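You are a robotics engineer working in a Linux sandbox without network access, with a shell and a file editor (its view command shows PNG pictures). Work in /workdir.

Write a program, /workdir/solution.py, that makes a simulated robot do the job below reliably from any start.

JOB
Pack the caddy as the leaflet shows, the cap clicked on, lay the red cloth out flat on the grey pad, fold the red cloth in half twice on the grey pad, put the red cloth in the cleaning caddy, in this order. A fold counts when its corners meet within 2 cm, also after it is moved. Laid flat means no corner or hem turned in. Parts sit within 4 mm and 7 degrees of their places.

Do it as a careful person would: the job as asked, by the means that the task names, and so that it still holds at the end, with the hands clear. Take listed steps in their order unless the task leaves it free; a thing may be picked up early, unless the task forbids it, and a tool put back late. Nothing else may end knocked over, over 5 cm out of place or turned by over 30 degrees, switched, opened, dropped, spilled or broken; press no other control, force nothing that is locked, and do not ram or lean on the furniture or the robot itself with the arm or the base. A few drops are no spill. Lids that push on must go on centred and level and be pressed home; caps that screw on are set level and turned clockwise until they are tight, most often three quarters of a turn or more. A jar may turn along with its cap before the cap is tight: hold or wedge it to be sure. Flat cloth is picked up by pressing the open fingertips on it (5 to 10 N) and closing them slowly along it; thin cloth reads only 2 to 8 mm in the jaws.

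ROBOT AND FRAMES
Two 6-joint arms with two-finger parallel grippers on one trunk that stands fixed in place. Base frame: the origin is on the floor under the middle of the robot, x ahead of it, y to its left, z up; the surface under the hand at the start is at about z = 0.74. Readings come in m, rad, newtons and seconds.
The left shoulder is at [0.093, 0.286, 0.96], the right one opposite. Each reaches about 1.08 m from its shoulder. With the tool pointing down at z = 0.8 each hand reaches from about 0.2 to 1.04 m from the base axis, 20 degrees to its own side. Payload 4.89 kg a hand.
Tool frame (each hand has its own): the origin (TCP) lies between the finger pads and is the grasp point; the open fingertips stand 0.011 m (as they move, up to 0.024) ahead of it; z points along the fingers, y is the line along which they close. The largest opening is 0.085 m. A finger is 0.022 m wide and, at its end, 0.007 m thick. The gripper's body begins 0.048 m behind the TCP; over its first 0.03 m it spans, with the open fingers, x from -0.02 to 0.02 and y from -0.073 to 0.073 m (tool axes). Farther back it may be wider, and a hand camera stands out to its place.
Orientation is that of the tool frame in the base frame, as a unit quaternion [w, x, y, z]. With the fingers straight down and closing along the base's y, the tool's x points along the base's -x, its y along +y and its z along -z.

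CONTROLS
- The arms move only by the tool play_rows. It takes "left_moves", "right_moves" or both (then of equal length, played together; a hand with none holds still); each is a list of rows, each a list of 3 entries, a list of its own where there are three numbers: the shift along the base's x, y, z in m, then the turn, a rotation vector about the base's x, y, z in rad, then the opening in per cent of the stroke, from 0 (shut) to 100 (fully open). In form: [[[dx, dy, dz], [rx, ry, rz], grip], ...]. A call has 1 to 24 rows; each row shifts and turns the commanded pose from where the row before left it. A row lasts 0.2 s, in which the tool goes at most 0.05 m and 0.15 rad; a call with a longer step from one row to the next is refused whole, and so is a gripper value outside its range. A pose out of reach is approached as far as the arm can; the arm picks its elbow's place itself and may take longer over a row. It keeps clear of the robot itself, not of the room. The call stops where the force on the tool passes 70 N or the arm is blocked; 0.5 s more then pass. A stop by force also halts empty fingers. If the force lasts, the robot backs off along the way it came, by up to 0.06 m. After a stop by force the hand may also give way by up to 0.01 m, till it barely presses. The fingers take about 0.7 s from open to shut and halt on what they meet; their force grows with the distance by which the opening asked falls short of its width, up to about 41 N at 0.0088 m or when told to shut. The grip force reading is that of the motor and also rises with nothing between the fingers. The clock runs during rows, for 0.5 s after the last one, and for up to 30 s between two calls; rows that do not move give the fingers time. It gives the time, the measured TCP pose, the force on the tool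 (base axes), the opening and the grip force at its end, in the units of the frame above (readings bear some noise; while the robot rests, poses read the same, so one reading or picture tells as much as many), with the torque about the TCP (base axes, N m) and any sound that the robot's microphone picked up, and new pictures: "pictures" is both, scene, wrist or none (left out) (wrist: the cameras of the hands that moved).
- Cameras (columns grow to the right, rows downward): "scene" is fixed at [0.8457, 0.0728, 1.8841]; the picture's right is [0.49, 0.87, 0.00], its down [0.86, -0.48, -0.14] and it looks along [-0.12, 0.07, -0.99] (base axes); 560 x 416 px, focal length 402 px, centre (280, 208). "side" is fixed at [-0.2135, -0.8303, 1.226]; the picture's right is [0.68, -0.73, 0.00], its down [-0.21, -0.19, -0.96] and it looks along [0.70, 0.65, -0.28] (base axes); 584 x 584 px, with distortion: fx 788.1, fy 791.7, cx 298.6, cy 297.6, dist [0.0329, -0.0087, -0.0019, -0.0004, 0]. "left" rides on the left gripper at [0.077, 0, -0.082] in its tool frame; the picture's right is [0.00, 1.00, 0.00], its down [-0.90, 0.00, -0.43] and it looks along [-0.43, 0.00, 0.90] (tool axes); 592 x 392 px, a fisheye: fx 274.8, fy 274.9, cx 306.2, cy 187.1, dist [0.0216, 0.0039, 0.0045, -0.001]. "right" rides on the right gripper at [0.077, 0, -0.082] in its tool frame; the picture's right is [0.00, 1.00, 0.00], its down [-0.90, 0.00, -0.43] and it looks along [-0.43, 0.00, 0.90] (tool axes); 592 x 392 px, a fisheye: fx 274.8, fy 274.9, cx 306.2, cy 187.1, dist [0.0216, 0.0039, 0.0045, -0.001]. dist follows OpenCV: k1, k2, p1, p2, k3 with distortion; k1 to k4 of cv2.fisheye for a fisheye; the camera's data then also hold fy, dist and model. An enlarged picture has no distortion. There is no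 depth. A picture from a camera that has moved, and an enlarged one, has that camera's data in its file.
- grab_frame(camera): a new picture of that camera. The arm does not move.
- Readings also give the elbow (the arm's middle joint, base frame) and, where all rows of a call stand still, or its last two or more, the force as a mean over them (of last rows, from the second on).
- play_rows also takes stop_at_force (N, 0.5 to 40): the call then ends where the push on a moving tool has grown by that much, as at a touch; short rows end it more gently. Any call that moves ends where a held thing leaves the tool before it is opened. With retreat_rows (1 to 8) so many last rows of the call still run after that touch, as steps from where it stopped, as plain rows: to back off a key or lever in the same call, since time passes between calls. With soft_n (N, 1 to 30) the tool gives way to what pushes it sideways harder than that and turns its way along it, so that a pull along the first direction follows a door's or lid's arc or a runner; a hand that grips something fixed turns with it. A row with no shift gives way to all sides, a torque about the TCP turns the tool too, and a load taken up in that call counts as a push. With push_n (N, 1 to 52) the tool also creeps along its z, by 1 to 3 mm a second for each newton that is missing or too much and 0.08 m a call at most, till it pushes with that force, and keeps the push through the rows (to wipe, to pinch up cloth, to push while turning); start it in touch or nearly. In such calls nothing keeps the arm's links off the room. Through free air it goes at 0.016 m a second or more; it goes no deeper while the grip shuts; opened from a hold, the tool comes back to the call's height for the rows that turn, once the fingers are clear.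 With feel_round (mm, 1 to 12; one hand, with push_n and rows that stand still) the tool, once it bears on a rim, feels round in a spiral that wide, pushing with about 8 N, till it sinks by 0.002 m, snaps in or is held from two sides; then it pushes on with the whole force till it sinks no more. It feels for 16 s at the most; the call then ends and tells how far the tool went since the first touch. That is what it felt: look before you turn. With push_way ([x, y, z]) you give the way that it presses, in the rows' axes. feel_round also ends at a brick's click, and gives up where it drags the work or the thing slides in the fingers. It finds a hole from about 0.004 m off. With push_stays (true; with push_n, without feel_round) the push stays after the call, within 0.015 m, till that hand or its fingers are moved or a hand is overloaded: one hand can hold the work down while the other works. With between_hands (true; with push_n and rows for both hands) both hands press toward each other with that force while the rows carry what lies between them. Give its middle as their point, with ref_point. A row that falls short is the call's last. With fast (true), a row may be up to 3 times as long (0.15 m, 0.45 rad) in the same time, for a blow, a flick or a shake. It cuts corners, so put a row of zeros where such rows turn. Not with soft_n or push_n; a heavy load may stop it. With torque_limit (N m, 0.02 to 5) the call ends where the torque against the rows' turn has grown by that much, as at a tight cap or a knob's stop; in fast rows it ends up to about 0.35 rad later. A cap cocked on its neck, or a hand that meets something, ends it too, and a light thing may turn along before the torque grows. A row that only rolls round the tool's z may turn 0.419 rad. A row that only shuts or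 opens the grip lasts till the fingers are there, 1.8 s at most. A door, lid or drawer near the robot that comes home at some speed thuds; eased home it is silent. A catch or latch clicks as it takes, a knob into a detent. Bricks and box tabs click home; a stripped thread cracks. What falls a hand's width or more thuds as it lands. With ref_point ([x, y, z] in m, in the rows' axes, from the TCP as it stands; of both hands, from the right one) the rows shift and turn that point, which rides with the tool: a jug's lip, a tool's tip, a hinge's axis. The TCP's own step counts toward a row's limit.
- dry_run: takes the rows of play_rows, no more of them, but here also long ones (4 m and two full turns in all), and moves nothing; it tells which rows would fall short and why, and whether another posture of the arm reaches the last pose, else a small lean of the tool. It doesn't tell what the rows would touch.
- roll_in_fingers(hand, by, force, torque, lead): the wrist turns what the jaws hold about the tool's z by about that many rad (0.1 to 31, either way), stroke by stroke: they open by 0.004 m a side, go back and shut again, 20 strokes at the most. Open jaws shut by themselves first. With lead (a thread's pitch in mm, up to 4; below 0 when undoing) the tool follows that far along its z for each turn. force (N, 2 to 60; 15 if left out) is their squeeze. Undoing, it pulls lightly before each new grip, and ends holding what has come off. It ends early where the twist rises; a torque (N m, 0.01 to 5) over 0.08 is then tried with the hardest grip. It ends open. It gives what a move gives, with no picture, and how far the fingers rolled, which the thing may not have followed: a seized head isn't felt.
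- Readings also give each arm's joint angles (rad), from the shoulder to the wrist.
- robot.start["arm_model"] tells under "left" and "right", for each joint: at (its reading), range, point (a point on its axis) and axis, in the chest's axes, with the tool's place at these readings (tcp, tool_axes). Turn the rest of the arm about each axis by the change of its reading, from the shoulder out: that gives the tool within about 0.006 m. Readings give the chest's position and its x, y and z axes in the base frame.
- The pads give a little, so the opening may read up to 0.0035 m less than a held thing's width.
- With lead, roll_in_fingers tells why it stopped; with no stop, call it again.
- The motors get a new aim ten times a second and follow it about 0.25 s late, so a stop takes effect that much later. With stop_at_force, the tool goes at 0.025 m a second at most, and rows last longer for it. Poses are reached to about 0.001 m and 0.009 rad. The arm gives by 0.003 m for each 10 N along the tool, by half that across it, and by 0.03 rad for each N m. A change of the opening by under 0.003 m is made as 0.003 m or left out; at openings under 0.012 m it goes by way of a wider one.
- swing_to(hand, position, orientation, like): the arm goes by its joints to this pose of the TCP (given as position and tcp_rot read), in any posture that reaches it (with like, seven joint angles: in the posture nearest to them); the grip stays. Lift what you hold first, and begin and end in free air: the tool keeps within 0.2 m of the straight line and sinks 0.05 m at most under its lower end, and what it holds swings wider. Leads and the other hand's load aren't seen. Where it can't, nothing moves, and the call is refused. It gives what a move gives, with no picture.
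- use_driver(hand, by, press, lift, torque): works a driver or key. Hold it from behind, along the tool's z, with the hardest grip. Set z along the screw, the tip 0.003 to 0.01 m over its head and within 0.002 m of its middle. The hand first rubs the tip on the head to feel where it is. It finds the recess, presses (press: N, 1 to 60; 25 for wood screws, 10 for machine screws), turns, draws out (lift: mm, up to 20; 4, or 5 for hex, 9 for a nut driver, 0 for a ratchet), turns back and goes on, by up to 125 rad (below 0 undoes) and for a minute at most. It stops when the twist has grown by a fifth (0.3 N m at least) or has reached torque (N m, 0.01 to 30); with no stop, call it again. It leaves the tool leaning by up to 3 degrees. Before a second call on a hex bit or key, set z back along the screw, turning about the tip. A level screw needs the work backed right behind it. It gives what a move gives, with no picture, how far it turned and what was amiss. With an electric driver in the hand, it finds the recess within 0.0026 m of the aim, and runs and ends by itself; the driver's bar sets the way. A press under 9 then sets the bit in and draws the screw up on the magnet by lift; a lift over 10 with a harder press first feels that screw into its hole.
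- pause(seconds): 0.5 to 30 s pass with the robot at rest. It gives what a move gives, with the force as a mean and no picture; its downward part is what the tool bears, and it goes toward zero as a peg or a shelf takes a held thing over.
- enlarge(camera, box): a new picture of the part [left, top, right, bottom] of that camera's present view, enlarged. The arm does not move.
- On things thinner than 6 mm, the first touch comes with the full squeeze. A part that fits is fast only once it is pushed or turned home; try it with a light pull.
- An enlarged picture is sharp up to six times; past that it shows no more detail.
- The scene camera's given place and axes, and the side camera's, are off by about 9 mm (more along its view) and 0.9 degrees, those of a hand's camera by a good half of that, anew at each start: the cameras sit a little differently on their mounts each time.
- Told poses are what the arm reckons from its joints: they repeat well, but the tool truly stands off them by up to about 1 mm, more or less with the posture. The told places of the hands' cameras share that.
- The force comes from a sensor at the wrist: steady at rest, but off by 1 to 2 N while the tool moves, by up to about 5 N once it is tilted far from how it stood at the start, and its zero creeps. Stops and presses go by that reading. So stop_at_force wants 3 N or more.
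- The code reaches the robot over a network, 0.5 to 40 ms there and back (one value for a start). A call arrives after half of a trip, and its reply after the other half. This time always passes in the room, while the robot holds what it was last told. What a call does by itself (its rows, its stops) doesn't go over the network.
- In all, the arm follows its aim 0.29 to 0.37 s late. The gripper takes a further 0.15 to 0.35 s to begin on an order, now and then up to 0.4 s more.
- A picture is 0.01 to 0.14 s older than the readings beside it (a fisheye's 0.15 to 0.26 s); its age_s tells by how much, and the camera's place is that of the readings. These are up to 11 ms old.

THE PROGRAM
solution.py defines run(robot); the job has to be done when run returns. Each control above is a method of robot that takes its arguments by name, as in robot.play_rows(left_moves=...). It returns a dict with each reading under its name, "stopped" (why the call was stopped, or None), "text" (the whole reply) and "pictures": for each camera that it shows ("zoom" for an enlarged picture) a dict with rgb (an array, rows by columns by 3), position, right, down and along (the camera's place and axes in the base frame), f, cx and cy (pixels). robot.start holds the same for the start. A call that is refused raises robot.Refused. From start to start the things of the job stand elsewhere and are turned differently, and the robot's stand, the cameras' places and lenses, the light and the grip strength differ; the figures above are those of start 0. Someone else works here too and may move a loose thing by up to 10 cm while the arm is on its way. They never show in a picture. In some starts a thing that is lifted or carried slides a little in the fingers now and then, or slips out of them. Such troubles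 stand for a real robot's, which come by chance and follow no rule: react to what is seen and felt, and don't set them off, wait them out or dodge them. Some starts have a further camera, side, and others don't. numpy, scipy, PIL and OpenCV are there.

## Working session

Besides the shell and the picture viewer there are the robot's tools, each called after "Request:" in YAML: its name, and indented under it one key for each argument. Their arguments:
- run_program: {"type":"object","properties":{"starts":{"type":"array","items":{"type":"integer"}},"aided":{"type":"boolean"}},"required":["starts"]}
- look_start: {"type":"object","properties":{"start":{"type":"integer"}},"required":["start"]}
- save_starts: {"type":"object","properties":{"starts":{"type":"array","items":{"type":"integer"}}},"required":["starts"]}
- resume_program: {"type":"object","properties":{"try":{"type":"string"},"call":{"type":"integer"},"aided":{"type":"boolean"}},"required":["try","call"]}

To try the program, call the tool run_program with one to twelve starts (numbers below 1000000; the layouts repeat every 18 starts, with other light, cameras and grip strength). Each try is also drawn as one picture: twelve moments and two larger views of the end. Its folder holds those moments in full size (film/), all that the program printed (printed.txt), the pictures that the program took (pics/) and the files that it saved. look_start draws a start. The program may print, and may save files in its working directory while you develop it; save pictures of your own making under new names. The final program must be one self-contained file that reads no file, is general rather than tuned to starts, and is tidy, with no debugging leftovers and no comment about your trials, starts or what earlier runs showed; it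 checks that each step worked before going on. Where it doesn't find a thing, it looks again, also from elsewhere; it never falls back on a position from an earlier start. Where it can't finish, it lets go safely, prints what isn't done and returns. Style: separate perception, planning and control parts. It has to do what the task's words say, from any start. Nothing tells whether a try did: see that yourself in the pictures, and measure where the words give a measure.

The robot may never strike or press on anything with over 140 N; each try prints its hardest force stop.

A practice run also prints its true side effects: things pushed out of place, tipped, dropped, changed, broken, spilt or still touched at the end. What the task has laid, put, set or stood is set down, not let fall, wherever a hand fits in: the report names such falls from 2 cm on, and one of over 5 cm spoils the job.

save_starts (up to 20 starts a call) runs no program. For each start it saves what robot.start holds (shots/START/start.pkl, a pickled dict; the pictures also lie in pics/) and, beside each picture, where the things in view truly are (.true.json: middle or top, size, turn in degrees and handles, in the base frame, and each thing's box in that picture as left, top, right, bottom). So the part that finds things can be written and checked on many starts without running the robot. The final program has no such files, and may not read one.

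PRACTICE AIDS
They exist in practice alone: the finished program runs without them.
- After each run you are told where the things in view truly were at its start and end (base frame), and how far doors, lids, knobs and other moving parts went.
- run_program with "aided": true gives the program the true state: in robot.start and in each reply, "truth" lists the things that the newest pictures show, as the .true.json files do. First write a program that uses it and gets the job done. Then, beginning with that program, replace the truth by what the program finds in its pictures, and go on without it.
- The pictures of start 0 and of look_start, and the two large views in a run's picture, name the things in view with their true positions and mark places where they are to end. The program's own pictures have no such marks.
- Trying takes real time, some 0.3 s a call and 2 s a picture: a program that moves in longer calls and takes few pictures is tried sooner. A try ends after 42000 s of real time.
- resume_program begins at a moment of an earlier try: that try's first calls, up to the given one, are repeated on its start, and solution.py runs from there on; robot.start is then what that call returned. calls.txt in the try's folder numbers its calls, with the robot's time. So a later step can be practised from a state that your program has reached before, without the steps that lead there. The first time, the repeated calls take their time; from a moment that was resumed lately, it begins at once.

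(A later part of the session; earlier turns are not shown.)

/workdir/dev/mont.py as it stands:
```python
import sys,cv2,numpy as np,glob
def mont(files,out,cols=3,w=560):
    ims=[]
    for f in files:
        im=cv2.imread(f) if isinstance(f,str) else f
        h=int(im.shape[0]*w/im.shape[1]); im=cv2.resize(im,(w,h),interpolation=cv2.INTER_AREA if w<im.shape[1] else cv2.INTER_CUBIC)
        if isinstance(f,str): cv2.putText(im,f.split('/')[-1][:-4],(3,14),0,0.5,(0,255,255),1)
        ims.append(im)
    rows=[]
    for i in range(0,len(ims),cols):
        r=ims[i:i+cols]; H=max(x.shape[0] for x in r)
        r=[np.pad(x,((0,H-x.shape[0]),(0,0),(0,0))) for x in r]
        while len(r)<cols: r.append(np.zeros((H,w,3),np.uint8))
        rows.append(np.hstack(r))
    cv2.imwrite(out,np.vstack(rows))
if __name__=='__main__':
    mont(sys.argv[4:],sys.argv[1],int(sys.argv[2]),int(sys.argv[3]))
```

```bash
cd /workdir/dev; cat src/55_room.py; cat dbg.py; cat build.py var.py
```

```text
SLIDE = 0.03


class Room:
    """What stands where, as far as it is known."""

    SEATS = {part: Pose(socket + UP * (middle - Caddy.SOCKET_DEPTH), turn(UP * math.pi / 2))
             for part, socket, middle in ((BOTTLE, Caddy.ROUND_SOCKET, 0.063),
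                                          (CAP, Caddy.ROUND_SOCKET, 0.116),
                                          (ERASER, Caddy.WIDE_SOCKET, 0.0425),
                                          (BRUSH, Caddy.SMALL_SOCKET, 0.0675))}

    def __init__(self):
        self.pad = self.caddy = self.leaflet = self.heap = self.outline = None
        self.brink = 0.5  # how far before the pad's middle the table ends
        self.loose = {}
        self.packed = set()

    @property
    def table(self):
        return self.pad.p[2] - Pad.THICKNESS

    def slab(self, top):
        """A box for the table, from its near edge on and up to this height over the pad."""
        return Box(self.pad @ Pose([1.0 - self.brink, 0.0, top - 0.4]), (2.0, 4.0, 0.8))

    def seat(self, part):
        return self.caddy @ self.SEATS[part]

    def level_at(self, points):
        """Height of the table, the pad or the caddy under the points."""
        level = np.where((np.abs(self.pad.inverse().apply(points)[..., :2]) < Pad.SIDE / 2).all(-1),
                         self.pad.p[2], self.table)
        if self.caddy is None:
            return level
        local = self.caddy.inverse().apply(points)[..., :2]
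        floor = np.where(local[..., 0] > Caddy.SIZE[0] / 2 - Caddy.BLOCK, Caddy.HEIGHT, Caddy.FLOOR)
        return np.where((np.abs(local) < np.array(Caddy.SIZE) / 2).all(-1), self.table + floor, level)

    def part_boxes(self, without=None):
        poses = {**self.loose, **{part: self.seat(part) for part in self.packed}}
        return [box for part, pose in poses.items() if part is not without
                for box in part.boxes(pose)]

    def boxes(self, without=None, cloth=True):
        """All that stands up from the table."""
        return (self.part_boxes(without) + ([] if self.caddy is None else Caddy.boxes(self.caddy))
                + [box for box in (self.leaflet, self.heap if cloth else None) if box is not None])


def glide(arm, a, b):
    """Close poses from a to b, along which the wrist stays inside its range."""
    tilt = np.cross(a.R[:, 2], b.R[:, 2])
    tilt = unit(tilt) * math.atan2(np.linalg.norm(tilt), a.R[:, 2] @ b.R[:, 2])
    first, last = arm.roll(a), arm.roll(b)

    def between(count):
        return [arm.rolled(a.p + t * (b.p - a.p), turn(t * tilt) @ a.R[:, 2], first + t * (last - first))
                for t in np.arange(count + 1) / count]

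    rough = between(8)
    swing = max(np.linalg.norm(turn_between(p.R, q.R)) for p, q in zip(rough, rough[1:])) * 8
    return between(max(1, math.ceil(np.linalg.norm(b.p - a.p) / 0.038), math.ceil(swing / 0.125)))[1:]


def plan_route(arm, start, goal, gap, room, other_arm, load=None):
    """A path from start to goal that keeps clear and low; load is (part, its pose in the tool)."""
    boxes = Boxes(room.boxes(without=load and load[0]) + [room.slab(0.0)])

    def clearance(pose):
        balls = arm.balls(pose, gap)
        if load:
            balls = np.vstack([balls, load[0].balls_at((pose @ load[1]).raised(-SLIDE / 2))])
        return min(boxes.gap(balls), ball_gap(balls, other_arm) - 0.01)

    def lifted(pose, height):
        return arm.drawn_in(Pose(at_height(pose.p, height), pose.R))

    def least_height(pose, margin):
        return next((z for z in np.arange(pose.p[2], 1.3, 0.015)
                     if clearance(lifted(pose, z)) > margin), np.inf)

    def route(track, margin):
        """The track, raised over what is in its way."""
        needs = [min(margin, at_start + 0.25 * np.linalg.norm(q.p - start.p),
                     at_goal + 0.25 * np.linalg.norm(q.p - goal.p)) for q in track]
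        heights = np.array([least_height(q, need) for q, need in zip(track, needs)])
        if not np.isfinite(heights).all():
            return None
        bumps = np.where(heights > [q.p[2] for q in track], heights, 0.0)
        apart = np.abs(np.subtract.outer(*[np.arange(len(track))] * 2))
        heights = np.maximum(heights, (bumps - 0.025 * np.maximum(apart - 1, 0)).max(1))
        path = [start] + [lifted(q, z) for q, z in zip(track, heights)] + [goal]
        needs = [at_start] + needs + [at_goal]
        for a, b, need in zip(path, path[1:], np.minimum(needs[:-1], needs[1:])):
            if not arm.reaches(b, 0.003) or clearance(a.toward(b, 0.5)) < min(need, 0.012) - 0.002:
                return None
        return [b for a, b in zip(path, path[1:])
                if np.linalg.norm(b.p - a.p) + np.abs(b.R - a.R).max() > 1e-4] or [goal]

    at_start, at_goal = clearance(start) - 0.002, clearance(goal) - 0.002
    direct = [start] + glide(arm, start, goal)
    hubs = [arm.drawn_in(direct[len(direct) // 2], inward) for inward in (0.12, 0.25, -0.16)]
    tracks = [direct] + [[start] + glide(arm, start, hub) + glide(arm, hub, goal) for hub in hubs]
    for margin in (0.028, 0.012):
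        routes = []
        for track in tracks:
            routes += filter(None, [route(track, margin)])
            if routes and not load:
                break
        if routes:
            return min(routes, key=lambda r: sum(q.p[2] - room.table for q in r))
    raise Trouble("no free way for the hand")


def plan_look(arm, mount, target, distance, room, yaws=(0.0, 0.6, -0.6, 1.2, -1.2), leans=None):
    """A pose from which the hand's camera looks at the target from this far; None if there is none."""
    boxes = Boxes(room.boxes())
    for lean in np.arange(-0.2, 0.9, 0.1) if leans is None else leans:
        for yaw in yaws:
            R = tool_axes(arm.outward(target) + yaw, lean)
            pose = Pose(target - R @ (distance * mount.R[:, 2] + mount.p), R)
            if arm.reaches(pose, 0.02) and boxes.gap(arm.balls(pose, STROKE)) > 0.035:
                return pose
    return None
import pickle, time, traceback
np.set_printoptions(precision=4, suppress=True, linewidth=170)
T0 = time.time(); TRUE = {}; NPIC = [0]; LASTPIC = [0]
def log(*a):
    with open('log.txt', 'a') as f: print(*a, file=f)
def keep(name, obj): pickle.dump(obj, open(name + '.pkl', 'wb'))
def note(reply):
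    for t in reply.get('truth', []) or []:
        TRUE[t['name'], 'centre' in t] = t
def truth(name, centre=True): return TRUE.get((name, centre))
def pictured(rig, cam, reply):
    note(reply); NPIC[0] += 1; LASTPIC[0] = next(iter(reply["pictures"].values()))
LIMIT = [700]
def played(rig, paths, count, options):
    r = rig.reading
    if time.time() - T0 > LIMIT[0]: raise RuntimeError('time limit')
    extra = [l[:170] for l in r['text'].split('\n') if l.strip() and not l.startswith(('left_', 'right_', 'chest', 'time_s', 'left joints', 'right joints', 'stopped', 'truth'))]
    log('    t%.1f' % r['time_s'], count, {k: v for k, v in options.items() if k != 'push_way'} or '', *['%s %s gap %.1f gf %.0f F %s' % (h[0], rig.pose(h).p, 1000 * rig.gap(h), r[h + '_grip_force'], rig.force(h).round(1)) for h in paths], 'STOP ' + r['stopped'][:130] if r['stopped'] else '', extra or '')
def off(rig, part, pose):
    t = truth(part.name)
    if not t: return ''
    return 'err %s tilt %.1f/%s' % (((pose.p - t['centre']) * 1000).round(1), math.degrees(math.acos(min(1, abs(pose.R[2, 2])))), t.get('tilt'))
def caddy_off(rig, pose):
    t = truth('cleaning caddy')
    if not t: return ''
    return 'err %s yaw %.1f/%s' % (((pose.raised(0.021).p - t['centre']) * 1000).round(1), math.degrees(bearing(pose.R[:, 0])), t.get('yaw'))
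def told(s):
    r = s.room
    log('overview caddy', caddy_off(s.rig, r.caddy), 'heap', r.heap and (r.heap.pose.p, r.heap.half), *['\n    %s %s' % (p.name, off(s.rig, p, q)) for p, q in r.loose.items()])
def where(rig, hand, part, tag):
    ld = rig.loads[hand]
    log('  at', tag, 'seat off', ((rig.pose(hand) @ ld[1]).p - rig.room.seat(part).p) * 1000 if ld else (rig.pose(hand).p - rig.room.seat(part).p) * 1000, 'T', rig.reading[hand + '_ft_torque'])
def checkpoint(rig, name):
    r = rig.room
    keep('cp_' + name, dict(cams={n: (c.correction.p, c.correction.R, c.gains) for n, c in rig.cameras.items()}, pad=(r.pad.p, r.pad.R), outline=r.outline, brink=r.brink, **({'caddy': (r.caddy.p, r.caddy.R)} if r.caddy else {}), packed=[p.name for p in r.packed], t=rig.reading['time_s']))
    log('CHECKPOINT', name, 't', rig.reading['time_s'], 'pics', NPIC[0], 'real', round(time.time() - T0))
def resumed(robot, cp):
    """rig for a resumed run; cp is a checkpoint pickle"""
    d = pickle.load(open(cp, 'rb'))
    robot.start['pictures'] = {}
    for n in HANDS + ('scene',):
        r = robot.grab_frame(camera=n); note(r); robot.start['pictures'][n] = r['pictures'][n]
    room = Room(); rig = Rig(robot, room); survey = Survey(rig, room)
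    for n, (p, R, g) in d['cams'].items():
        rig.cameras[n].correction = Pose(p, R); rig.cameras[n].gains = g
    room.pad = Pose(*d['pad']); room.packed = {p for p in PARTS if p.name in d['packed']}
    scene = View(rig.cameras['scene'], robot.start['pictures']['scene'], np.vstack([rig.balls(h) for h in HANDS]))
    room.outline = d.get('outline', None)
    if room.outline is None: room.outline = spot_table(scene, room.pad)
    room.brink = d.get('brink', 0.192)
    room.leaflet = spot_leaflet(scene, room.pad); room.caddy = Pose(*d['caddy']) if 'caddy' in d else Caddy.spot(scene, room.table)
    for h in HANDS:
        if rig.gap(h) < 0.008: rig.asked[h] = 0.0
    return room, rig, survey
NSHEET = [0]
def true_corners(rig):
    t = truth('red cloth')
    return (np.array(t['own_corners']), t['lies_open']) if t and 'own_corners' in t else (np.zeros((0, 3)), 0)
def sheet_seen(rig, S, tag=''):
    tc, opened = true_corners(rig); NSHEET[0] += 1
    im = np.clip(S.rgb * 200 / np.percentile(S.rgb[S.mask > 0], 95), 0, 255).astype(np.uint8).copy()
    cv2.polylines(im, [S.plan.cell(S.outline).round().astype(np.int32)], True, (255, 255, 0), 1)
    im = np.ascontiguousarray(im.transpose(1, 0, 2)[::-1, ::-1]); H, W = im.shape[:2]
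    def px(p): c = S.plan.cell(p); return (int(W - 1 - c[1]), int(H - 1 - c[0]))
    for e, col in zip(S.hems(), [(0, 255, 0), (255, 160, 0), (60, 60, 255)]): cv2.polylines(im, [np.array([px(p) for p in e.line], np.int32)], False, col, 2)
    keep('sheet%02d' % NSHEET[0], dict(rgb=S.rgb.astype(np.float16), seen=S.seen, origin=S.plan.origin, z=S.plan.z, true=tc))
    for p in tc: cv2.circle(im, px(p), 4, (0, 255, 255), 2)
    cv2.putText(im, '%s %.0f%% true %.0f t%.0f' % (tag, 100 * S.share, 100 * opened if opened <= 1.5 else opened, rig.reading['time_s']), (5, 22), 0, 0.7, (255, 255, 0), 2)
    cv2.imwrite('sheet%02d.png' % NSHEET[0], im[..., ::-1])
    log('SHEET', NSHEET[0], tag, 'area %.3f' % S.share, 'true', opened, (1000 * tc).round().astype(int).tolist(), 'hems', ['%.0f/%.0f' % (1000 * e.length, 1000 * e.merit) for e in S.hems()], 't%.0f' % rig.reading['time_s'], 'real', round(time.time() - T0))
def side_shot(rig, p, size=0.5):
    try:
        r = rig.robot.grab_frame(camera='side') if 'side' not in SIDE else None
        if r: SIDE['side'] = r['pictures']['side']
        q = SIDE['side']; L = Lens(q); e = told_pose(q); u = L.pixels(e.inverse().apply(p)); h = L.f[0] * size / 2 / np.linalg.norm(p - e.p)
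        u = np.clip(u, h, L.size - h); r = rig.robot.enlarge(camera='side', box=[int(v) for v in (*(u - h), *(u + h))]); note(r); return r
    except Exception as ex:
        r = rig.robot.grab_frame(camera='scene'); note(r); return r
SIDE = {}
def tips_vs_corners(rig, hands):
    tc, _ = true_corners(rig); out = []
    for h in hands:
        tip = rig.pose(h) @ Pose([0, 0, 0.024])
        if len(tc):
            k = np.linalg.norm(tc - tip.p, axis=1).argmin(); out.append('%s gap %.1f gf %.0f corner%d in tool %s' % (h[0], 1000 * rig.gap(h), rig.squeeze(h), k, (1000 * tip.inverse().apply(tc[k])).round(0)))
        else: out.append('%s gap %.1f gf %.0f' % (h[0], 1000 * rig.gap(h), rig.squeeze(h)))
    return out
def pinched(rig, holds):
    log('  PINCHED', ['%s gap %.1f gf %.0f' % (h[0], 1000 * rig.gap(h), rig.squeeze(h)) for h in holds])
def planned(f, c):
    log('  PLAN cost %.1f way %s' % (c.cost, c.way.round(1)), 'FLIP' * getattr(c, 'flip', 0), *['%s %s yaw %.2f lean %.2f draw %.0f -> %s swing %.2f lean %.2f' % (h[0], x.p.round(3), x.yaw, np.linalg.norm(x.tilt), 1000 * x.draw, c.end[h].p.round(3), c.end[h].yaw - x.yaw, np.linalg.norm(c.end[h].tilt)) for h, x in c.start.items()])
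    fn = 'sheet%02d.png' % f.shown if hasattr(f, 'shown') else None
    if fn:
        im = cv2.imread(fn); H, W = im.shape[:2]
        def px(p): q = f.sheet.plan.cell(p); return (int(W - 1 - q[1]), int(H - 1 - q[0]))
        for x in c.start.values():
            o = x.opened().p
            for s in (1, -1): cv2.line(im, px(o + s * 0.024 * x.line + 0.011 * heading(x.yaw)), px(o + s * 0.024 * x.line - 0.011 * heading(x.yaw)), (255, 0, 255), 5)
        cv2.imwrite(fn, im)
def hung(rig, span):
    m = (rig.pose('left').p + rig.pose('right').p) / 2; m = m if m[0] > 0.5 else rig.room.pad.p
    r = side_shot(rig, at_height(m, (m[2] + 0.74) / 2), 0.55 if m[2] > 1 else 0.4); NSHEET[0] += 1
    cv2.imwrite('sheet%02d.png' % NSHEET[0], next(iter(r['pictures'].values()))['rgb'][..., ::-1])
    log('  HUNG span %.3f' % span, *tips_vs_corners(rig, HANDS), [rig.force(h).round(1) for h in HANDS])
NTIP = [0]; TIPS = [True]
def tipshot(rig, hands, tag, dz=0.0, size=0.09):
    if not TIPS[0]: return
    for h in hands:
        p = rig.pose(h).apply([0, 0, 0.022]) + dz * UP
        rig.zoom(h, p, size); NTIP[0] += 1
        cv2.imwrite('tip%02d_%03d_%s_%s.png' % (NSHEET[0], NTIP[0], h[0], tag), LASTPIC[0]['rgb'][..., ::-1])
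def keep_shot(tag):
    NTIP[0] += 1; cv2.imwrite('tip%02d_%03d_%s.png' % (NSHEET[0], NTIP[0], tag), LASTPIC[0]['rgb'][..., ::-1])
def corners_now(rig, tag):
    rig.rest(); note(rig.robot.grab_frame(camera='scene')); tc, o = true_corners(rig)
    log('  CORNERS', tag, 't%.0f' % rig.reading['time_s'], o, (tc * 1000).round().astype(int).tolist()); return tc
def quad_seen(f, tag):
    sheet = f.inspect(); q = Quad(sheet); sheet_seen(f.rig, sheet, tag); f.sheet = sheet; f.shown = NSHEET[0]
    log('  QUAD', (q.corners[:, :2] * 1000).round().astype(int).tolist(), 'len', (q.lengths * 1000).round(), 'blunt', (q.blunt * 1000).round(), 'dents', (q.dents * 1000).round(), 'bulge %.0f' % (1000 * q.bulge))
    return q
def balance(rig, h):
    q = rig.pose(h); F = rig.force(h); T = np.array(rig.reading[h + '_ft_torque'])
    return 'F %.1f off %.0f z %.4f' % (F[2], 1000 * (T @ q.R[:, 0]) / -max(F[2], 1), q.apply([0, 0, finger_reach(rig.gap(h))])[2])
def corner_spread(rig):
    tc, o = true_corners(rig); d = cdist(tc, tc)
    return 'pairs 01 %.0f 12 %.0f 23 %.0f 30 %.0f 02 %.0f 13 %.0f' % tuple(1000 * d[a, b] for a, b in ((0, 1), (1, 2), (2, 3), (3, 0), (0, 2), (1, 3)))
def shot(rig, tag, p=None, size=0.3):
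    rig.rest(); r = side_shot(rig, rig.room.pad.p + 0.03 * UP if p is None else p, size); NTIP[0] += 1
    cv2.imwrite('tip%02d_%03d_side_%s.png' % (NSHEET[0], NTIP[0], tag), next(iter(r['pictures'].values()))['rgb'][..., ::-1])
    tc, o = true_corners(rig); log('  SHOT', tag, o, (tc * 1000).round().astype(int).tolist(), truth('red cloth').get('top_z'), ['%s gap %.1f gf %.0f' % (h[0], 1000 * rig.gap(h), rig.squeeze(h)) for h in HANDS])
def inspected(f, sheet):
    sheet_seen(f.rig, sheet); f.sheet = sheet; f.shown = NSHEET[0]
    try:
        q = Quad(sheet)
        log('  QUAD', (q.corners[:, :2] * 1000).round().astype(int).tolist(), 'len', (q.lengths * 1000).round(), 'blunt', (q.blunt * 1000).round(), 'dents', (q.dents * 1000).round(), 'bulge %.0f' % (1000 * q.bulge))
    except Exception as e: log('  QUAD failed', e)
def debug_start(robot):
    import os, re
    note(robot.start); cwd = os.getcwd(); m = re.search(r'start(\d+)', cwd)
    key = np.round(robot.start['pictures']['scene']['position'], 4).tolist()
    n = min(KEYS, key=lambda k: np.linalg.norm(np.array(KEYS[k]) - key)) if KEYS else -1
    P.update(VARIANTS.get(n, {})); LIMIT[0] = TIME_LIMIT
    log('START', n, cwd, key, P)
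KEYS, VARIANTS, TIME_LIMIT = {}, {}, 1300
import glob,sys,os
D=os.path.dirname(os.path.abspath(__file__))
def source(): return "\n\n".join(open(f).read().rstrip()+"\n" for f in sorted(glob.glob(D+'/src/*.py')))
if __name__=='__main__':
    s=source()
    open(D+'/lib.py','w').write(s)
    for extra in sys.argv[1:]:
        s+="\n\n"+open(extra).read()
    compile(s,'solution.py','exec')
    open(D+'/../solution.py','w').write(s)
    print(len(s.splitlines()),'lines')
"""var.py 'python dict of start -> variant' [limit]: writes v_.py"""
import sys,pickle,numpy as np
V=eval(sys.argv[1]); K={n:np.round(pickle.load(open(f'/workdir/shots/{n}/start.pkl','rb'))['pictures']['scene']['position'],4).tolist() for n in V}
open('/workdir/dev/v_.py','w').write('KEYS, VARIANTS, TIME_LIMIT = %r, %r, %s\n'%(K,V,sys.argv[2] if len(sys.argv)>2 else 1300))
```

```bash
cd /workdir/runs; for s in 36 37 38 39; do echo "== $s"; grep -E "CHECKPOINT|TROUBLE|GIVING|felt eraser (left|right)|left the tool" 043_start$s/log.txt | cut -c1-230 | head -24; done
```

```text
== 36
CHECKPOINT begin t 66.7 pics 12 real 86
CHECKPOINT bottle t 114.1 pics 23 real 172
CHECKPOINT cap t 187.8 pics 36 real 345
felt eraser left [1.0919 0.3814 0.7827] [ 0.6801 -0.0051  0.7867] 3.3 0.025 0.019
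felt eraser right [ 0.6801 -0.0051  0.7867] [ 0.8749 -0.2988  0.7899] 2.2 0.045 0.019
    t250.2 26  r [ 0.8437 -0.2936  0.904 ] gap 21.6 gf 0 F [-0.7  1.1 -0.1] STOP stopped in row 24 (right hand): the held thing left the tool; the commanded pose is now the measured one 
TROUBLE stopped in row 24 (right hand): the held thing left the tool; the commanded pose is now the measured one
  spot felt eraser left 0.0 None
  spot felt eraser left 0.0 None
  spot felt eraser left 0.35 [ 0.8327 -0.2104  0.7687]
  spot felt eraser left 0.0 None
  spot felt eraser right 0.0 None
  spot felt eraser right 0.0 None
  spot felt eraser left 0.0 None
  spot felt eraser left 0.0 None
  spot felt eraser right 0.0 None
  spot felt eraser right 0.0 None
TROUBLE the felt eraser is not to be seen
  spot felt eraser left 0.0 None
  spot felt eraser left 0.0 None
  spot felt eraser left 0.38 [ 0.8306 -0.2088  0.7687]
  spot felt eraser left 0.0 None
  spot felt eraser right 0.0 None
  spot felt eraser right 0.0 None
== 37
CHECKPOINT begin t 57.9 pics 10 real 80
CHECKPOINT bottle t 101.1 pics 22 real 159
TROUBLE the fingers do not hold the mister cap
CHECKPOINT cap t 224.6 pics 44 real 438
felt eraser left [0.8987 0.226  0.783 ] [ 0.682  -0.0957  0.787 ] 2.1 0.025 0.019
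felt eraser right [ 0.682  -0.0957  0.787 ] [ 0.8764 -0.4496  0.7913] 2.2 0.045 0.019
CHECKPOINT eraser t 305.5 pics 55 real 607
TROUBLE the dusting brush does not go into its place
CHECKPOINT brush t 443.2 pics 75 real 865
CHECKPOINT flat t 595.6 pics 89 real 1417
CHECKPOINT fold1 t 650.6 pics 92 real 1633
TROUBLE afresh the fingers did not catch both layers
    t896.2 1  l [ 0.7072 -0.0122  0.8013] gap 41.6 gf 0 F [-0.2 -1.  -0.1] r [ 0.7063 -0.1407  0.805 ] gap 42.0 gf 0 F [ 1.5 -0.9  0. ] STOP stopped in row 1 (left hand): the held thing left the tool; the commanded pose is now the
CHECKPOINT flat t 1046.4 pics 120 real 3381
CHECKPOINT fold1 t 1100.6 pics 123 real 3551
CHECKPOINT fold2 t 1162.7 pics 127 real 3783
TROUBLE afresh the fold is not neat: its sides measure [144, 184, 170, 151] mm
CHECKPOINT flat t 1799.3 pics 179 real 5971
CHECKPOINT fold1 t 1856.2 pics 182 real 6207
== 38
CHECKPOINT begin t 66.9 pics 12 real 88
CHECKPOINT bottle t 108.5 pics 21 real 160
CHECKPOINT cap t 177.8 pics 34 real 324
felt eraser left [0.9171 0.3223 0.7825] [0.6801 0.0047 0.7865] 2.1 0.045 0.019
felt eraser right [0.6801 0.0047 0.7865] [ 0.8759 -0.3482  0.7902] 2.2 0.045 0.019
CHECKPOINT eraser t 255.9 pics 45 real 502
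CHECKPOINT brush t 303.2 pics 55 real 602
TROUBLE the cloth is not to be seen
TROUBLE afresh the cloth is not to be seen
TROUBLE afresh the cloth is not to be seen
TROUBLE afresh the cloth is not to be seen
TROUBLE afresh the cloth is not to be seen
TROUBLE afresh the cloth is not to be seen
TROUBLE afresh the cloth is not to be seen
TROUBLE afresh the cloth is not to be seen
GIVING UP the cloth does not come out right
== 39
CHECKPOINT begin t 66.9 pics 12 real 87
    t86.1 4  l [0.9365 0.3437 0.8623] gap 33.9 gf 0 F [-0.9  1.1 -0.5] STOP stopped in row 4 (left hand): the held thing left the tool; the commanded pose is now the measured one 
TROUBLE stopped in row 4 (left hand): the held thing left the tool; the commanded pose is now the measured one
CHECKPOINT bottle t 165.6 pics 31 real 281
    t197.9 18  l [ 0.8783 -0.169   0.932 ] gap 23.1 gf 0 F [-0.9  0.4 -0.8] STOP stopped in row 15 (left hand): the held thing left the tool; the commanded pose is now the measured one ['heard: thud']
TROUBLE stopped in row 15 (left hand): the held thing left the tool; the commanded pose is now the measured one
CHECKPOINT cap t 301.2 pics 54 real 583
felt eraser left [0.8647 0.2338 0.7825] [0.6796 0.0046 0.7865] 2.1 0.045 0.019
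    t328.9 10  l [0.681  0.0035 0.8622] gap 22.7 gf 0 F [ 0.6  0.3 -0.2] STOP stopped in row 10 (left hand): the held thing left the tool; the commanded pose is now the measured one ['heard: thud']
TROUBLE stopped in row 10 (left hand): the held thing left the tool; the commanded pose is now the measured one
  spot felt eraser left 0.0 None
  spot felt eraser left 0.0 None
  spot felt eraser left 0.0 None
  spot felt eraser left 0.0 None
  spot felt eraser right 0.0 None
  spot felt eraser right 0.0 None
  spot felt eraser left 0.0 None
  spot felt eraser left 0.0 None
  spot felt eraser right 0.0 None
  spot felt eraser right 0.0 None
TROUBLE the felt eraser is not to be seen
  spot felt eraser left 0.0 None
  spot felt eraser left 0.0 None
  spot felt eraser left 0.0 None
```

```bash
cd /workdir/dev; cat src/20_camera.py | sed -n 1,189p; sed -n 120,181p src/30_fixtures.py
```

```text
# ======================================================================================
# Perception: cameras and colours
# ======================================================================================

TABLE_COLOUR = np.array([0.775, 1.0, 0.865], np.float32)


def colour_gains(rgb):
    """Channel gains that take a camera's colour cast out, judged by the green table."""
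    pixels = cv2.blur(rgb, (5, 5)).reshape(-1, 3).astype(float) + 1
    green = pixels[(pixels[:, 1] > 1.13 * pixels[:, 0]) & (pixels[:, 1] > 1.04 * pixels[:, 2])
                   & (pixels[:, 1] > 25)]
    if len(green) < 500:
        return np.ones(3, np.float32)
    return (TABLE_COLOUR / np.median(green / green[:, 1:2], axis=0)).astype(np.float32)


class Lens:
    """Maps between pixels and rays in the camera's own axes."""

    def __init__(self, picture):
        self.f = np.array([picture["f"], picture.get("fy", picture["f"])], float)
        self.centre = np.array([picture["cx"], picture["cy"]], float) - 0.5
        self.fisheye = picture.get("model") == "fisheye"
        self.dist = np.asarray(picture.get("dist", np.zeros(5)), float)
        self.size = np.array(picture["rgb"].shape[1::-1])

    def pixels(self, local):
        x, y, z = local[..., 0], local[..., 1], local[..., 2]
        k = self.dist
        if self.fisheye:
            r = np.maximum(np.hypot(x, y), 1e-9)
            a = np.arctan2(r, z)
            s = a * a
            scale = a * (1 + s * (k[0] + s * (k[1] + s * (k[2] + s * k[3])))) / r
            u, v = x * scale, y * scale
        else:
            z = np.maximum(z, 1e-4)
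            u, v = x / z, y / z
            if k.any():
                s = np.minimum(u * u + v * v, 1.0)
                radial = 1 + s * (k[0] + s * (k[1] + s * k[4]))
                u, v = (u * radial + 2 * k[2] * u * v + k[3] * (s + 2 * u * u),
                        v * radial + 2 * k[3] * u * v + k[2] * (s + 2 * v * v))
        return np.stack([u, v], -1) * self.f + self.centre

    def rays(self, pixels):
        pixels = np.asarray(pixels, float)
        flat = np.ascontiguousarray(pixels.reshape(-1, 1, 2))
        K = np.array([[self.f[0], 0, self.centre[0]], [0, self.f[1], self.centre[1]], [0, 0, 1]])
        undistort = cv2.fisheye.undistortPoints if self.fisheye else cv2.undistortPoints
        rays = np.column_stack([undistort(flat, K, self.dist)[:, 0], np.ones(len(flat))])
        rays /= np.linalg.norm(rays, axis=1, keepdims=True)
        return rays.reshape(pixels.shape[:-1] + (3,))


def told_pose(picture):
    axes = np.column_stack([picture["right"], picture["down"], picture["along"]])
    return Pose(picture["position"], Rotation.from_matrix(axes).as_matrix())


class Camera:
    """What is known of one camera: its lens, its colour cast and how it sits on its mount."""

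    def __init__(self, name, picture, tool=None):
        self.name = name
        self.lens = Lens(picture)
        self.gains = colour_gains(picture["rgb"])
        self.mount = told_pose(picture) if tool is None else tool.inverse() @ told_pose(picture)
        self.correction = Pose(np.zeros(3))


class View:
    """One picture, with the balls of the arms that may hide things in it."""

    def __init__(self, camera, picture, blockers=None):
        self.camera = camera
        self.lens = Lens(picture)
        self.told = told_pose(picture)
        self.rgb = picture["rgb"].astype(np.float32) * camera.gains
        self.blockers = np.zeros((0, 4)) if blockers is None else blockers
        self.screens = Boxes([])
        self.colours = Colours(cv2.GaussianBlur(self.rgb, (0, 0), 1.0))

    def behind(self, boxes):
        """The same view, in which what these boxes cover counts as hidden."""
        view = copy.copy(self)
        view.screens = Boxes(boxes)
        return view

    def seen_from(self, frame):
        """The same view, with its camera and the arms given in this frame."""
        view, inverse = self.behind([]), frame.inverse()
        view.told = inverse @ self.told
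        view.blockers = np.column_stack([inverse.apply(self.blockers[:, :3]), self.blockers[:, 3]])
        return view

    @property
    def pose(self):
        return self.told @ self.camera.correction

    def project(self, points):
        pose = self.pose
        return self.lens.pixels((np.asarray(points, float) - pose.p) @ pose.R)

    def rays(self, pixels):
        return self.lens.rays(pixels) @ self.pose.R.T

    def on_level(self, pixels, z):
        """Where the pixels' rays meet the level plane at height z."""
        rays, eye = self.rays(pixels), self.pose.p
        return eye + rays * ((z - eye[2]) / np.minimum(rays[..., 2], -1e-3))[..., None]

    def pixel_size(self, point):
        return np.linalg.norm(point - self.pose.p) / self.lens.f[0]

    def frames(self, points, margin=2.0):
        px = self.project(points)
        inside = ((px > margin) & (px < self.lens.size - 1 - margin)).all(-1)
        if self.lens.fisheye:
            inside &= np.linalg.norm(px - self.lens.centre, axis=-1) < 1.03 * self.lens.f[0]
        return inside

    def shows(self, points, margin=2.0):
        """Which of the points lie in the picture and are not hidden."""
        points = np.asarray(points, float)
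        eye = self.pose.p
        reach = np.linalg.norm(points - eye, axis=1)
        balls = self.blockers[:, :3] - eye
        along = (points - eye) / reach[:, None] @ balls.T
        hit = (((balls ** 2).sum(1) - along ** 2 < self.blockers[:, 3] ** 2)
               & (along > 0) & (along < reach[:, None]))
        return self.frames(points, margin) & ~hit.any(1) & ~self.screens.hide(eye, points)

    def sample(self, pixels, image=None):
        """The picture's values at a two-dimensional array of pixels."""
        pixels = np.asarray(pixels, np.float32)
        return cv2.remap(self.rgb if image is None else image, pixels[..., 0], pixels[..., 1],
                         cv2.INTER_LINEAR)


class Colours:
    """Masks of the colours that occur, by hue alone where that tells them apart."""

    def __init__(self, rgb):
        logs = np.log(rgb + 2.0)
        red, blue = logs[..., 0] - logs[..., 1], logs[..., 2] - logs[..., 1]
        self.level = rgb.mean(-1)
        self.redness = red
        self.green = (red < -0.15) & (red > -0.5) & (blue < -0.05) & (blue > -0.3)
        self.blue = (blue > 0.12) & (red < -0.35)
        self.yellow = (blue < -0.85) & (red > 0.0)
        self.wood = (red > 0.06) & (red < 0.5) & (blue < -0.22) & (blue > -0.85)
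        self.red = (red > 0.6) & (blue > -0.3)
        self.pink = (red > 0.17) & (blue > -0.2)
        self.rosy = (red > 0.1) & (blue > -0.2)
        self.grey = (np.abs(red + 0.01) < 0.13) & (blue > -0.11) & (blue < 0.25)
        ground = np.median(self.level[self.green]) if self.green.sum() > 50 else self.level.mean()
        self.white = self.grey & (self.level > 1.05 * ground)
        self.dark = self.grey & ~self.white


class Plan:
    """A square grid on a level plane, onto which pictures are laid as seen from above."""

    def __init__(self, centre, size, step):
        counts = np.round(np.broadcast_to(size, 2) / step).astype(int)
        self.step, self.z = step, centre[2]
        self.origin = np.array(centre[:2]) - (counts - 1) * step / 2
        self.cells = np.stack(np.meshgrid(np.arange(counts[0]), np.arange(counts[1])), -1)
        self.points = self.point(self.cells)

    def point(self, cells):
        flat = self.origin + np.asarray(cells, float) * self.step
        return np.concatenate([flat, np.full(flat.shape[:-1] + (1,), self.z)], -1)

    def cell(self, points):
        return (np.asarray(points)[..., :2] - self.origin) / self.step

    def picture(self, view):
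        blur = 0.4 * self.step / view.pixel_size(self.points.mean((0, 1)))
        image = cv2.GaussianBlur(view.rgb, (0, 0), blur) if blur > 0.4 else view.rgb
        return view.sample(view.project(self.points), image)

    def seen(self, view):
        """Mask of the cells that the view shows."""
        coarse = self.points[::6, ::6]
        shown = view.shows(coarse.reshape(-1, 3)).reshape(coarse.shape[:2])
        return np.repeat(np.repeat(shown, 6, 0), 6, 1)[:self.points.shape[0], :self.points.shape[1]]
    def boxes(cls, pose):
        (length, width), wall, high = cls.SIZE, cls.WALL, cls.WALL_HEIGHT
        shapes = [((0.105, 0, cls.HEIGHT / 2), (cls.BLOCK, width, cls.HEIGHT)),
                  (((wall - length) / 2, 0, high / 2), (wall, width, high)),
                  ((0, (width - wall) / 2, high / 2), (length, wall, high)),
                  ((0, (wall - width) / 2, high / 2), (length, wall, high))]
        return [Box(pose @ Pose(middle), size) for middle, size in shapes]


def spot_leaflet(view, pad):
    """A box round the leaflet, which leans back from its lower edge behind the pad."""
    plan = Plan(pad.apply([0.3, 0.0, -Pad.THICKNESS]), (0.4, 1.1), 0.004)
    colours = Colours(plan.picture(view))
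    white = colours.grey & (colours.level > 1.45 * np.median(colours.level[colours.green]))
    white = cv2.morphologyEx(white.astype(np.uint8), cv2.MORPH_CLOSE, np.ones((3, 3)))
    labels, count = ndimage.label(white)
    sizes = np.bincount(labels.ravel(), minlength=2)[1:]
    foot, yaw, width = pad.apply([Pad.SIDE / 2, 0.0, 0.0]), 0.0, 0.7
    if count and sizes.max() * plan.step ** 2 > 0.01:
        sheet = labels == 1 + sizes.argmax()
        rows = np.flatnonzero(sheet.any(1))
        front = plan.point(np.column_stack([sheet[rows].argmax(1), rows]))
        best = 0
        for angle in np.radians(np.arange(-35, 36, 1.0)):
            depth = front @ heading(angle)
            near = depth < np.sort(depth)[4] + 0.007
            if near.sum() > max(best, 40):
                best, side = near.sum(), front[near] @ heading(angle + math.pi / 2)
                foot = (np.sort(depth)[4] * heading(angle)
                        + (side.min() + side.max()) / 2 * heading(angle + math.pi / 2))
                yaw, width = angle, np.ptp(side) + 0.02
    leaning = Pose(at_height(foot, plan.z), turn(UP * yaw) @ turn([0.0, 0.55, 0.0]))
    return Box(leaning @ Pose([0.05, 0.0, 0.16]), (0.1, width, 0.38))


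def spot_table(view, pad):
    """The outline of the green table, as far as the view shows it or the pad lies on it."""
    plan = Plan(at_height(WORK_AREA[0], pad.p[2] - Pad.THICKNESS), WORK_AREA[1], 0.005)
    green = Colours(plan.picture(view)).green & plan.seen(view)
    green = cv2.morphologyEx(green.astype(np.uint8), cv2.MORPH_OPEN, np.ones((5, 5)))
    labels, _ = ndimage.label(green)
    large = np.flatnonzero(np.bincount(labels.ravel()) * plan.step ** 2 > 0.02)
    under_pad = pad.apply((Pad.SIDE / 2 + 0.008) * np.array(brick((-1, 1), (-1, 1), (0,))))
    return ConvexHull(np.vstack([plan.points[np.isin(labels, large) & (labels > 0)], under_pad])[:, :2]).equations


def within(outline, points, margin=0.0):
    return (np.asarray(points)[..., :2] @ outline[:, :2].T + outline[:, 2] < margin).all(-1)


def spot_heap(view, table, outline):
    """A box round the cloth, however it lies."""
    plan = Plan(at_height(WORK_AREA[0], table + 0.015), WORK_AREA[1], 0.005)
    pink = Colours(plan.picture(view)).rosy & plan.seen(view) & within(outline, plan.points, -0.01)
    labels, _ = ndimage.label(cv2.morphologyEx(pink.astype(np.uint8), cv2.MORPH_CLOSE, np.ones((7, 7))))
    sizes = np.bincount(labels.ravel(), minlength=2)[1:]
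    if sizes.max() * plan.step ** 2 < 0.003:
        return None
    cells = np.argwhere(labels == 1 + sizes.argmax())[:, ::-1].astype(np.float32)
    middle, size, angle = cv2.minAreaRect(cells)
    return Box(Pose(at_height(plan.point(middle), table + 0.03), turn(UP * math.radians(angle))),
               np.append(np.array(size) * plan.step, 0.06))
```

```bash
cd /workdir/runs; grep -n "left the tool" -A32 043_start39/log.txt | tail -n +70 | cut -c1-170 | head -70; ls 043_start39/pics | grep -v json | sed -n 50,85p | tr '\n' ' '; echo; ls 043_start36/pics | grep -v json | sed -n 38,70p | tr '\n' ' '; cat ../dev/tools.py | head -60
```

```text
--
215:    t328.9 10  l [0.681  0.0035 0.8622] gap 22.7 gf 0 F [ 0.6  0.3 -0.2] STOP stopped in row 10 (left hand): the held thing left the tool; the commanded pose is now t
216:TROUBLE stopped in row 10 (left hand): the held thing left the tool; the commanded pose is now the measured one
217-    t329.9 1  l [0.6811 0.0037 0.8623] gap 38.1 gf 0 F [ 0.4  0.5 -0.1]  
218-    t331.4 4  l [0.6937 0.0043 0.931 ] gap 38.1 gf 0 F [-0.1  0.5 -0.9]  
219-    t335.0 15  l [0.4501 0.4987 1.0491] gap 38.1 gf 0 F [ 0.5 -0.2  0.1]  
220-  spot dusting brush scene 0.8 [0.6346 0.2374 0.748 ]
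221-overview caddy err [ 0.2 -1.  -0.4] yaw 0.0/-90.0 heap (array([0.7365, 0.2284, 0.77  ]), array([0.1182, 0.0497, 0.03  ])) 
222-    dusting brush err [-0.4  3.4 -0. ] tilt 90.0/90
223-    t341.0 12  r [ 0.8231 -0.3491  0.9165] gap 85.1 gf 0 F [ 0.5 -0.6  0. ]  
224-  caddy 0.99 err [-0.3 -0.5  0.5] yaw 0.0/-90.0
225-  seated felt eraser [np.float64(0.05), np.float64(0.05), np.float64(0.05)] [ 0.0048 -0.3815 -0.115 ] 0.022 err [ 246.7 -363.8   34.9] tilt 0.2/90
226-    t346.2 12  r [ 0.4509 -0.5003  1.0492] gap 85.1 gf 0 F [ 1.1 -0.7  0.2]  
227-  on the caddy 0.0 None
228-    t349.8 9  l [0.6627 0.2703 1.0374] gap 85.1 gf 0 F [ 0.3  0.9 -0.6]  
229-  spot felt eraser left 0.0 None
230-    t352.5 5  l [0.8456 0.274  1.0247] gap 85.1 gf 0 F [ 0.  -0.1 -0.2]  
231-  spot felt eraser left 0.0 None
232-    t356.2 9  l [ 0.6678 -0.0159  1.0379] gap 85.1 gf 0 F [ 1.3 -0.2 -0.9]  
233-  spot felt eraser left 0.0 None
234-    t359.1 5  l [0.8278 0.015  1.0133] gap 85.1 gf 0 F [ 0.5 -0.5  0.2]  
235-  spot felt eraser left 0.0 None
236-    t364.3 17  l [0.4495 0.4989 1.0504] gap 85.1 gf 0 F [ 0.7 -0.1  0.2]  
237-    t366.7 8  r [ 0.6621 -0.3355  1.0359] gap 85.1 gf 0 F [ 0.7 -0.7  0.4]  
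238-  spot felt eraser right 0.0 None
239-    t369.8 5  r [ 0.8437 -0.3366  1.0229] gap 85.1 gf 0 F [ 0.7 -0.6  0.5]  
240-  spot felt eraser right 0.0 None
241-    t374.1 12  r [ 0.4506 -0.4998  1.0504] gap 85.1 gf 0 F [ 0.7 -0.6  0. ]  
242-    t376.1 6  l [0.6636 0.5066 1.0368] gap 84.7 gf 0 F [ 0.3  0.5 -0.2]  
243-  spot felt eraser left 0.0 None
244-    t379.9 5  l [0.8462 0.4988 1.0237] gap 85.1 gf 0 F [0.5 0.6 0.5]  
245-  spot felt eraser left 0.0 None
246-    t384.7 11  l [0.451  0.4993 1.0507] gap 85.1 gf 0 F [ 0.7 -0.1 -0.7]  
247-    t386.6 6  r [ 0.6657 -0.5709  1.0366] gap 85.1 gf 0 F [ 0.7 -1.2  0.2]  
248-  spot felt eraser right 0.0 None
168_zoom.png 183_zoom.png 186_zoom.png 194_zoom.png 205_zoom.png 206_zoom.png 209_zoom.png 219_zoom.png 220_zoom.png 223_scene.png 224_zoom.png 225_zoom.png 226_zoom.png 229_zoom.png 232_zoom.png 243_scene.png 244_zoom.png 245_zoom.png 248_zoom.png 249_zoom.png 252_zoom.png 255_zoom.png 258_zoom.png 262_zoom.png 265_zoom.png 269_zoom.png 272_zoom.png 277_zoom.png 280_zoom.png 284_zoom.png 287_zoom.png 293_scene.png 294_zoom.png 295_zoom.png 298_zoom.png 299_zoom.png 
133_zoom.png 142_zoom.png 143_zoom.png 146_scene.png 147_zoom.png 148_zoom.png 149_zoom.png 153_zoom.png 156_zoom.png 171_zoom.png 174_zoom.png 186_scene.png 187_zoom.png 188_zoom.png 191_zoom.png 192_zoom.png 195_zoom.png 198_zoom.png 202_zoom.png 205_zoom.png 208_zoom.png 213_zoom.png 216_zoom.png 220_zoom.png 223_zoom.png 228_zoom.png 231_zoom.png 236_scene.png 237_zoom.png 238_zoom.png 241_zoom.png 242_zoom.png 245_zoom.png import sys,pickle,json,glob; sys.path.insert(0,'/workdir/dev')
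from lib import *
from mont import mont
np.set_printoptions(precision=4, suppress=True, linewidth=150)
def loadpic(p):
    p=p[:-4] if p.endswith('.png') else p
    d=json.load(open(p+'.json')); d['rgb']=cv2.imread(p+'.png')[...,::-1].copy(); return d
def pic(r): return next(iter(r['pictures'].values()))
def DD(s): return pickle.load(open(f'/workdir/runs/008_start{s}/D.pkl','rb'))
def truth(reading, name, key='centre'):
    for t in reading.get('truth', []):
        if t['name'] == name and key in t: return t
def show(ims,cols=3,w=560,out='/workdir/v/a.png'): mont([np.ascontiguousarray(i[...,::-1]) if i.ndim==3 else cv2.cvtColor(i,cv2.COLOR_GRAY2BGR) for i in ims],out,cols,w)
class FakeRig:
    def __init__(s,start):
        s.arms={h:ArmModel(start['arm_model'][h],np.array(start['chest position'])) for h in HANDS}
        s.cams={n:Camera(n,p,s.pose(start,n) if n in HANDS else None) for n,p in start['pictures'].items()}
    def pose(s,r,h):
        w,x,y,z=r[h+'_tcp_rot']; return Pose(r[h+'_position'],Rotation.from_quat([x,y,z,w]).as_matrix())
    def view(s,cam,r,gap=0.085):
        p=pic(r) if 'pictures' in r else r
        if cam in HANDS:
            tool=told_pose(p)@s.cams[cam].mount.inverse(); b=hand_balls(gap); b=b[b[:,0]<0.05]
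            return View(s.cams[cam],p,np.column_stack([tool.apply(b[:,:3]),b[:,3]+0.002]))
        return View(s.cams[cam],p)
def draw(view,pose,edges,im=None,col=(255,0,255),k=1):
    im=np.clip(view.rgb*1.3,0,255).astype(np.uint8) if im is None else im
    if im.shape[1]==view.rgb.shape[1] and k>1: im=cv2.resize(im,None,fx=k,fy=k,interpolation=cv2.INTER_CUBIC)
    P=pose.apply(edges.points); P=P[view.shows(P)]
    for u in view.project(P): cv2.circle(im,tuple((((u+0.5)*k-0.5)*16).astype(int)),14,col,-1,cv2.LINE_AA,4)
    return im
def calib(s):
    D=DD(s); R=FakeRig(D['start'])
    views=[R.view(h,D[h+k]) for h in HANDS for k in '01234' if h+k in D]
    pad=Pad.spot(R.view('right',D['right3']))
    p,sh=calibrate(pad,views,0.05)
    sc=R.view('scene',D['scene']); aim_camera(sc,Pad.spot(sc).p,p.p)
    p,sh2=calibrate(p,[R.view('scene',D['scene_pad'])],1e-5)
    return D,R,p,sh+sh2,views,pad
```

```bash
cd /workdir/runs; a=043_start39/pics; b=043_start36/pics; python3 ../dev/mont.py ../v/a.png 4 450 $a/243_scene.png $a/244_zoom.png $a/258_zoom.png $a/262_zoom.png $b/186_scene.png $b/187_zoom.png $b/191_zoom.png $b/192_zoom.png $b/202_zoom.png $b/205_zoom.png $b/213_zoom.png $b/216_zoom.png; grep -n "truly\|eraser" 043_start36/printed.txt | head; grep "seated felt" 043_start36/log.txt | head -2
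```

```text
1:Giving up, as the felt eraser is not packed: the felt eraser is not to be seen.
2:Not done: pack the felt eraser, pack the dusting brush, lay the cloth flat, fold it once, fold it again, put it in the caddy.
  seated felt eraser [np.float64(0.05), np.float64(0.03), np.float64(0.02)] [ 0.091  -1.2933 -0.3083] 0.076 err [ 72.2 -68.2  13.4] tilt 1.4/69
  seated felt eraser [np.float64(0.04), np.float64(0.04), np.float64(0.02)] [ 0.1268 -1.2379 -0.4366] 0.071 err [ 72.5 -68.2  13.3] tilt 0.8/69
```

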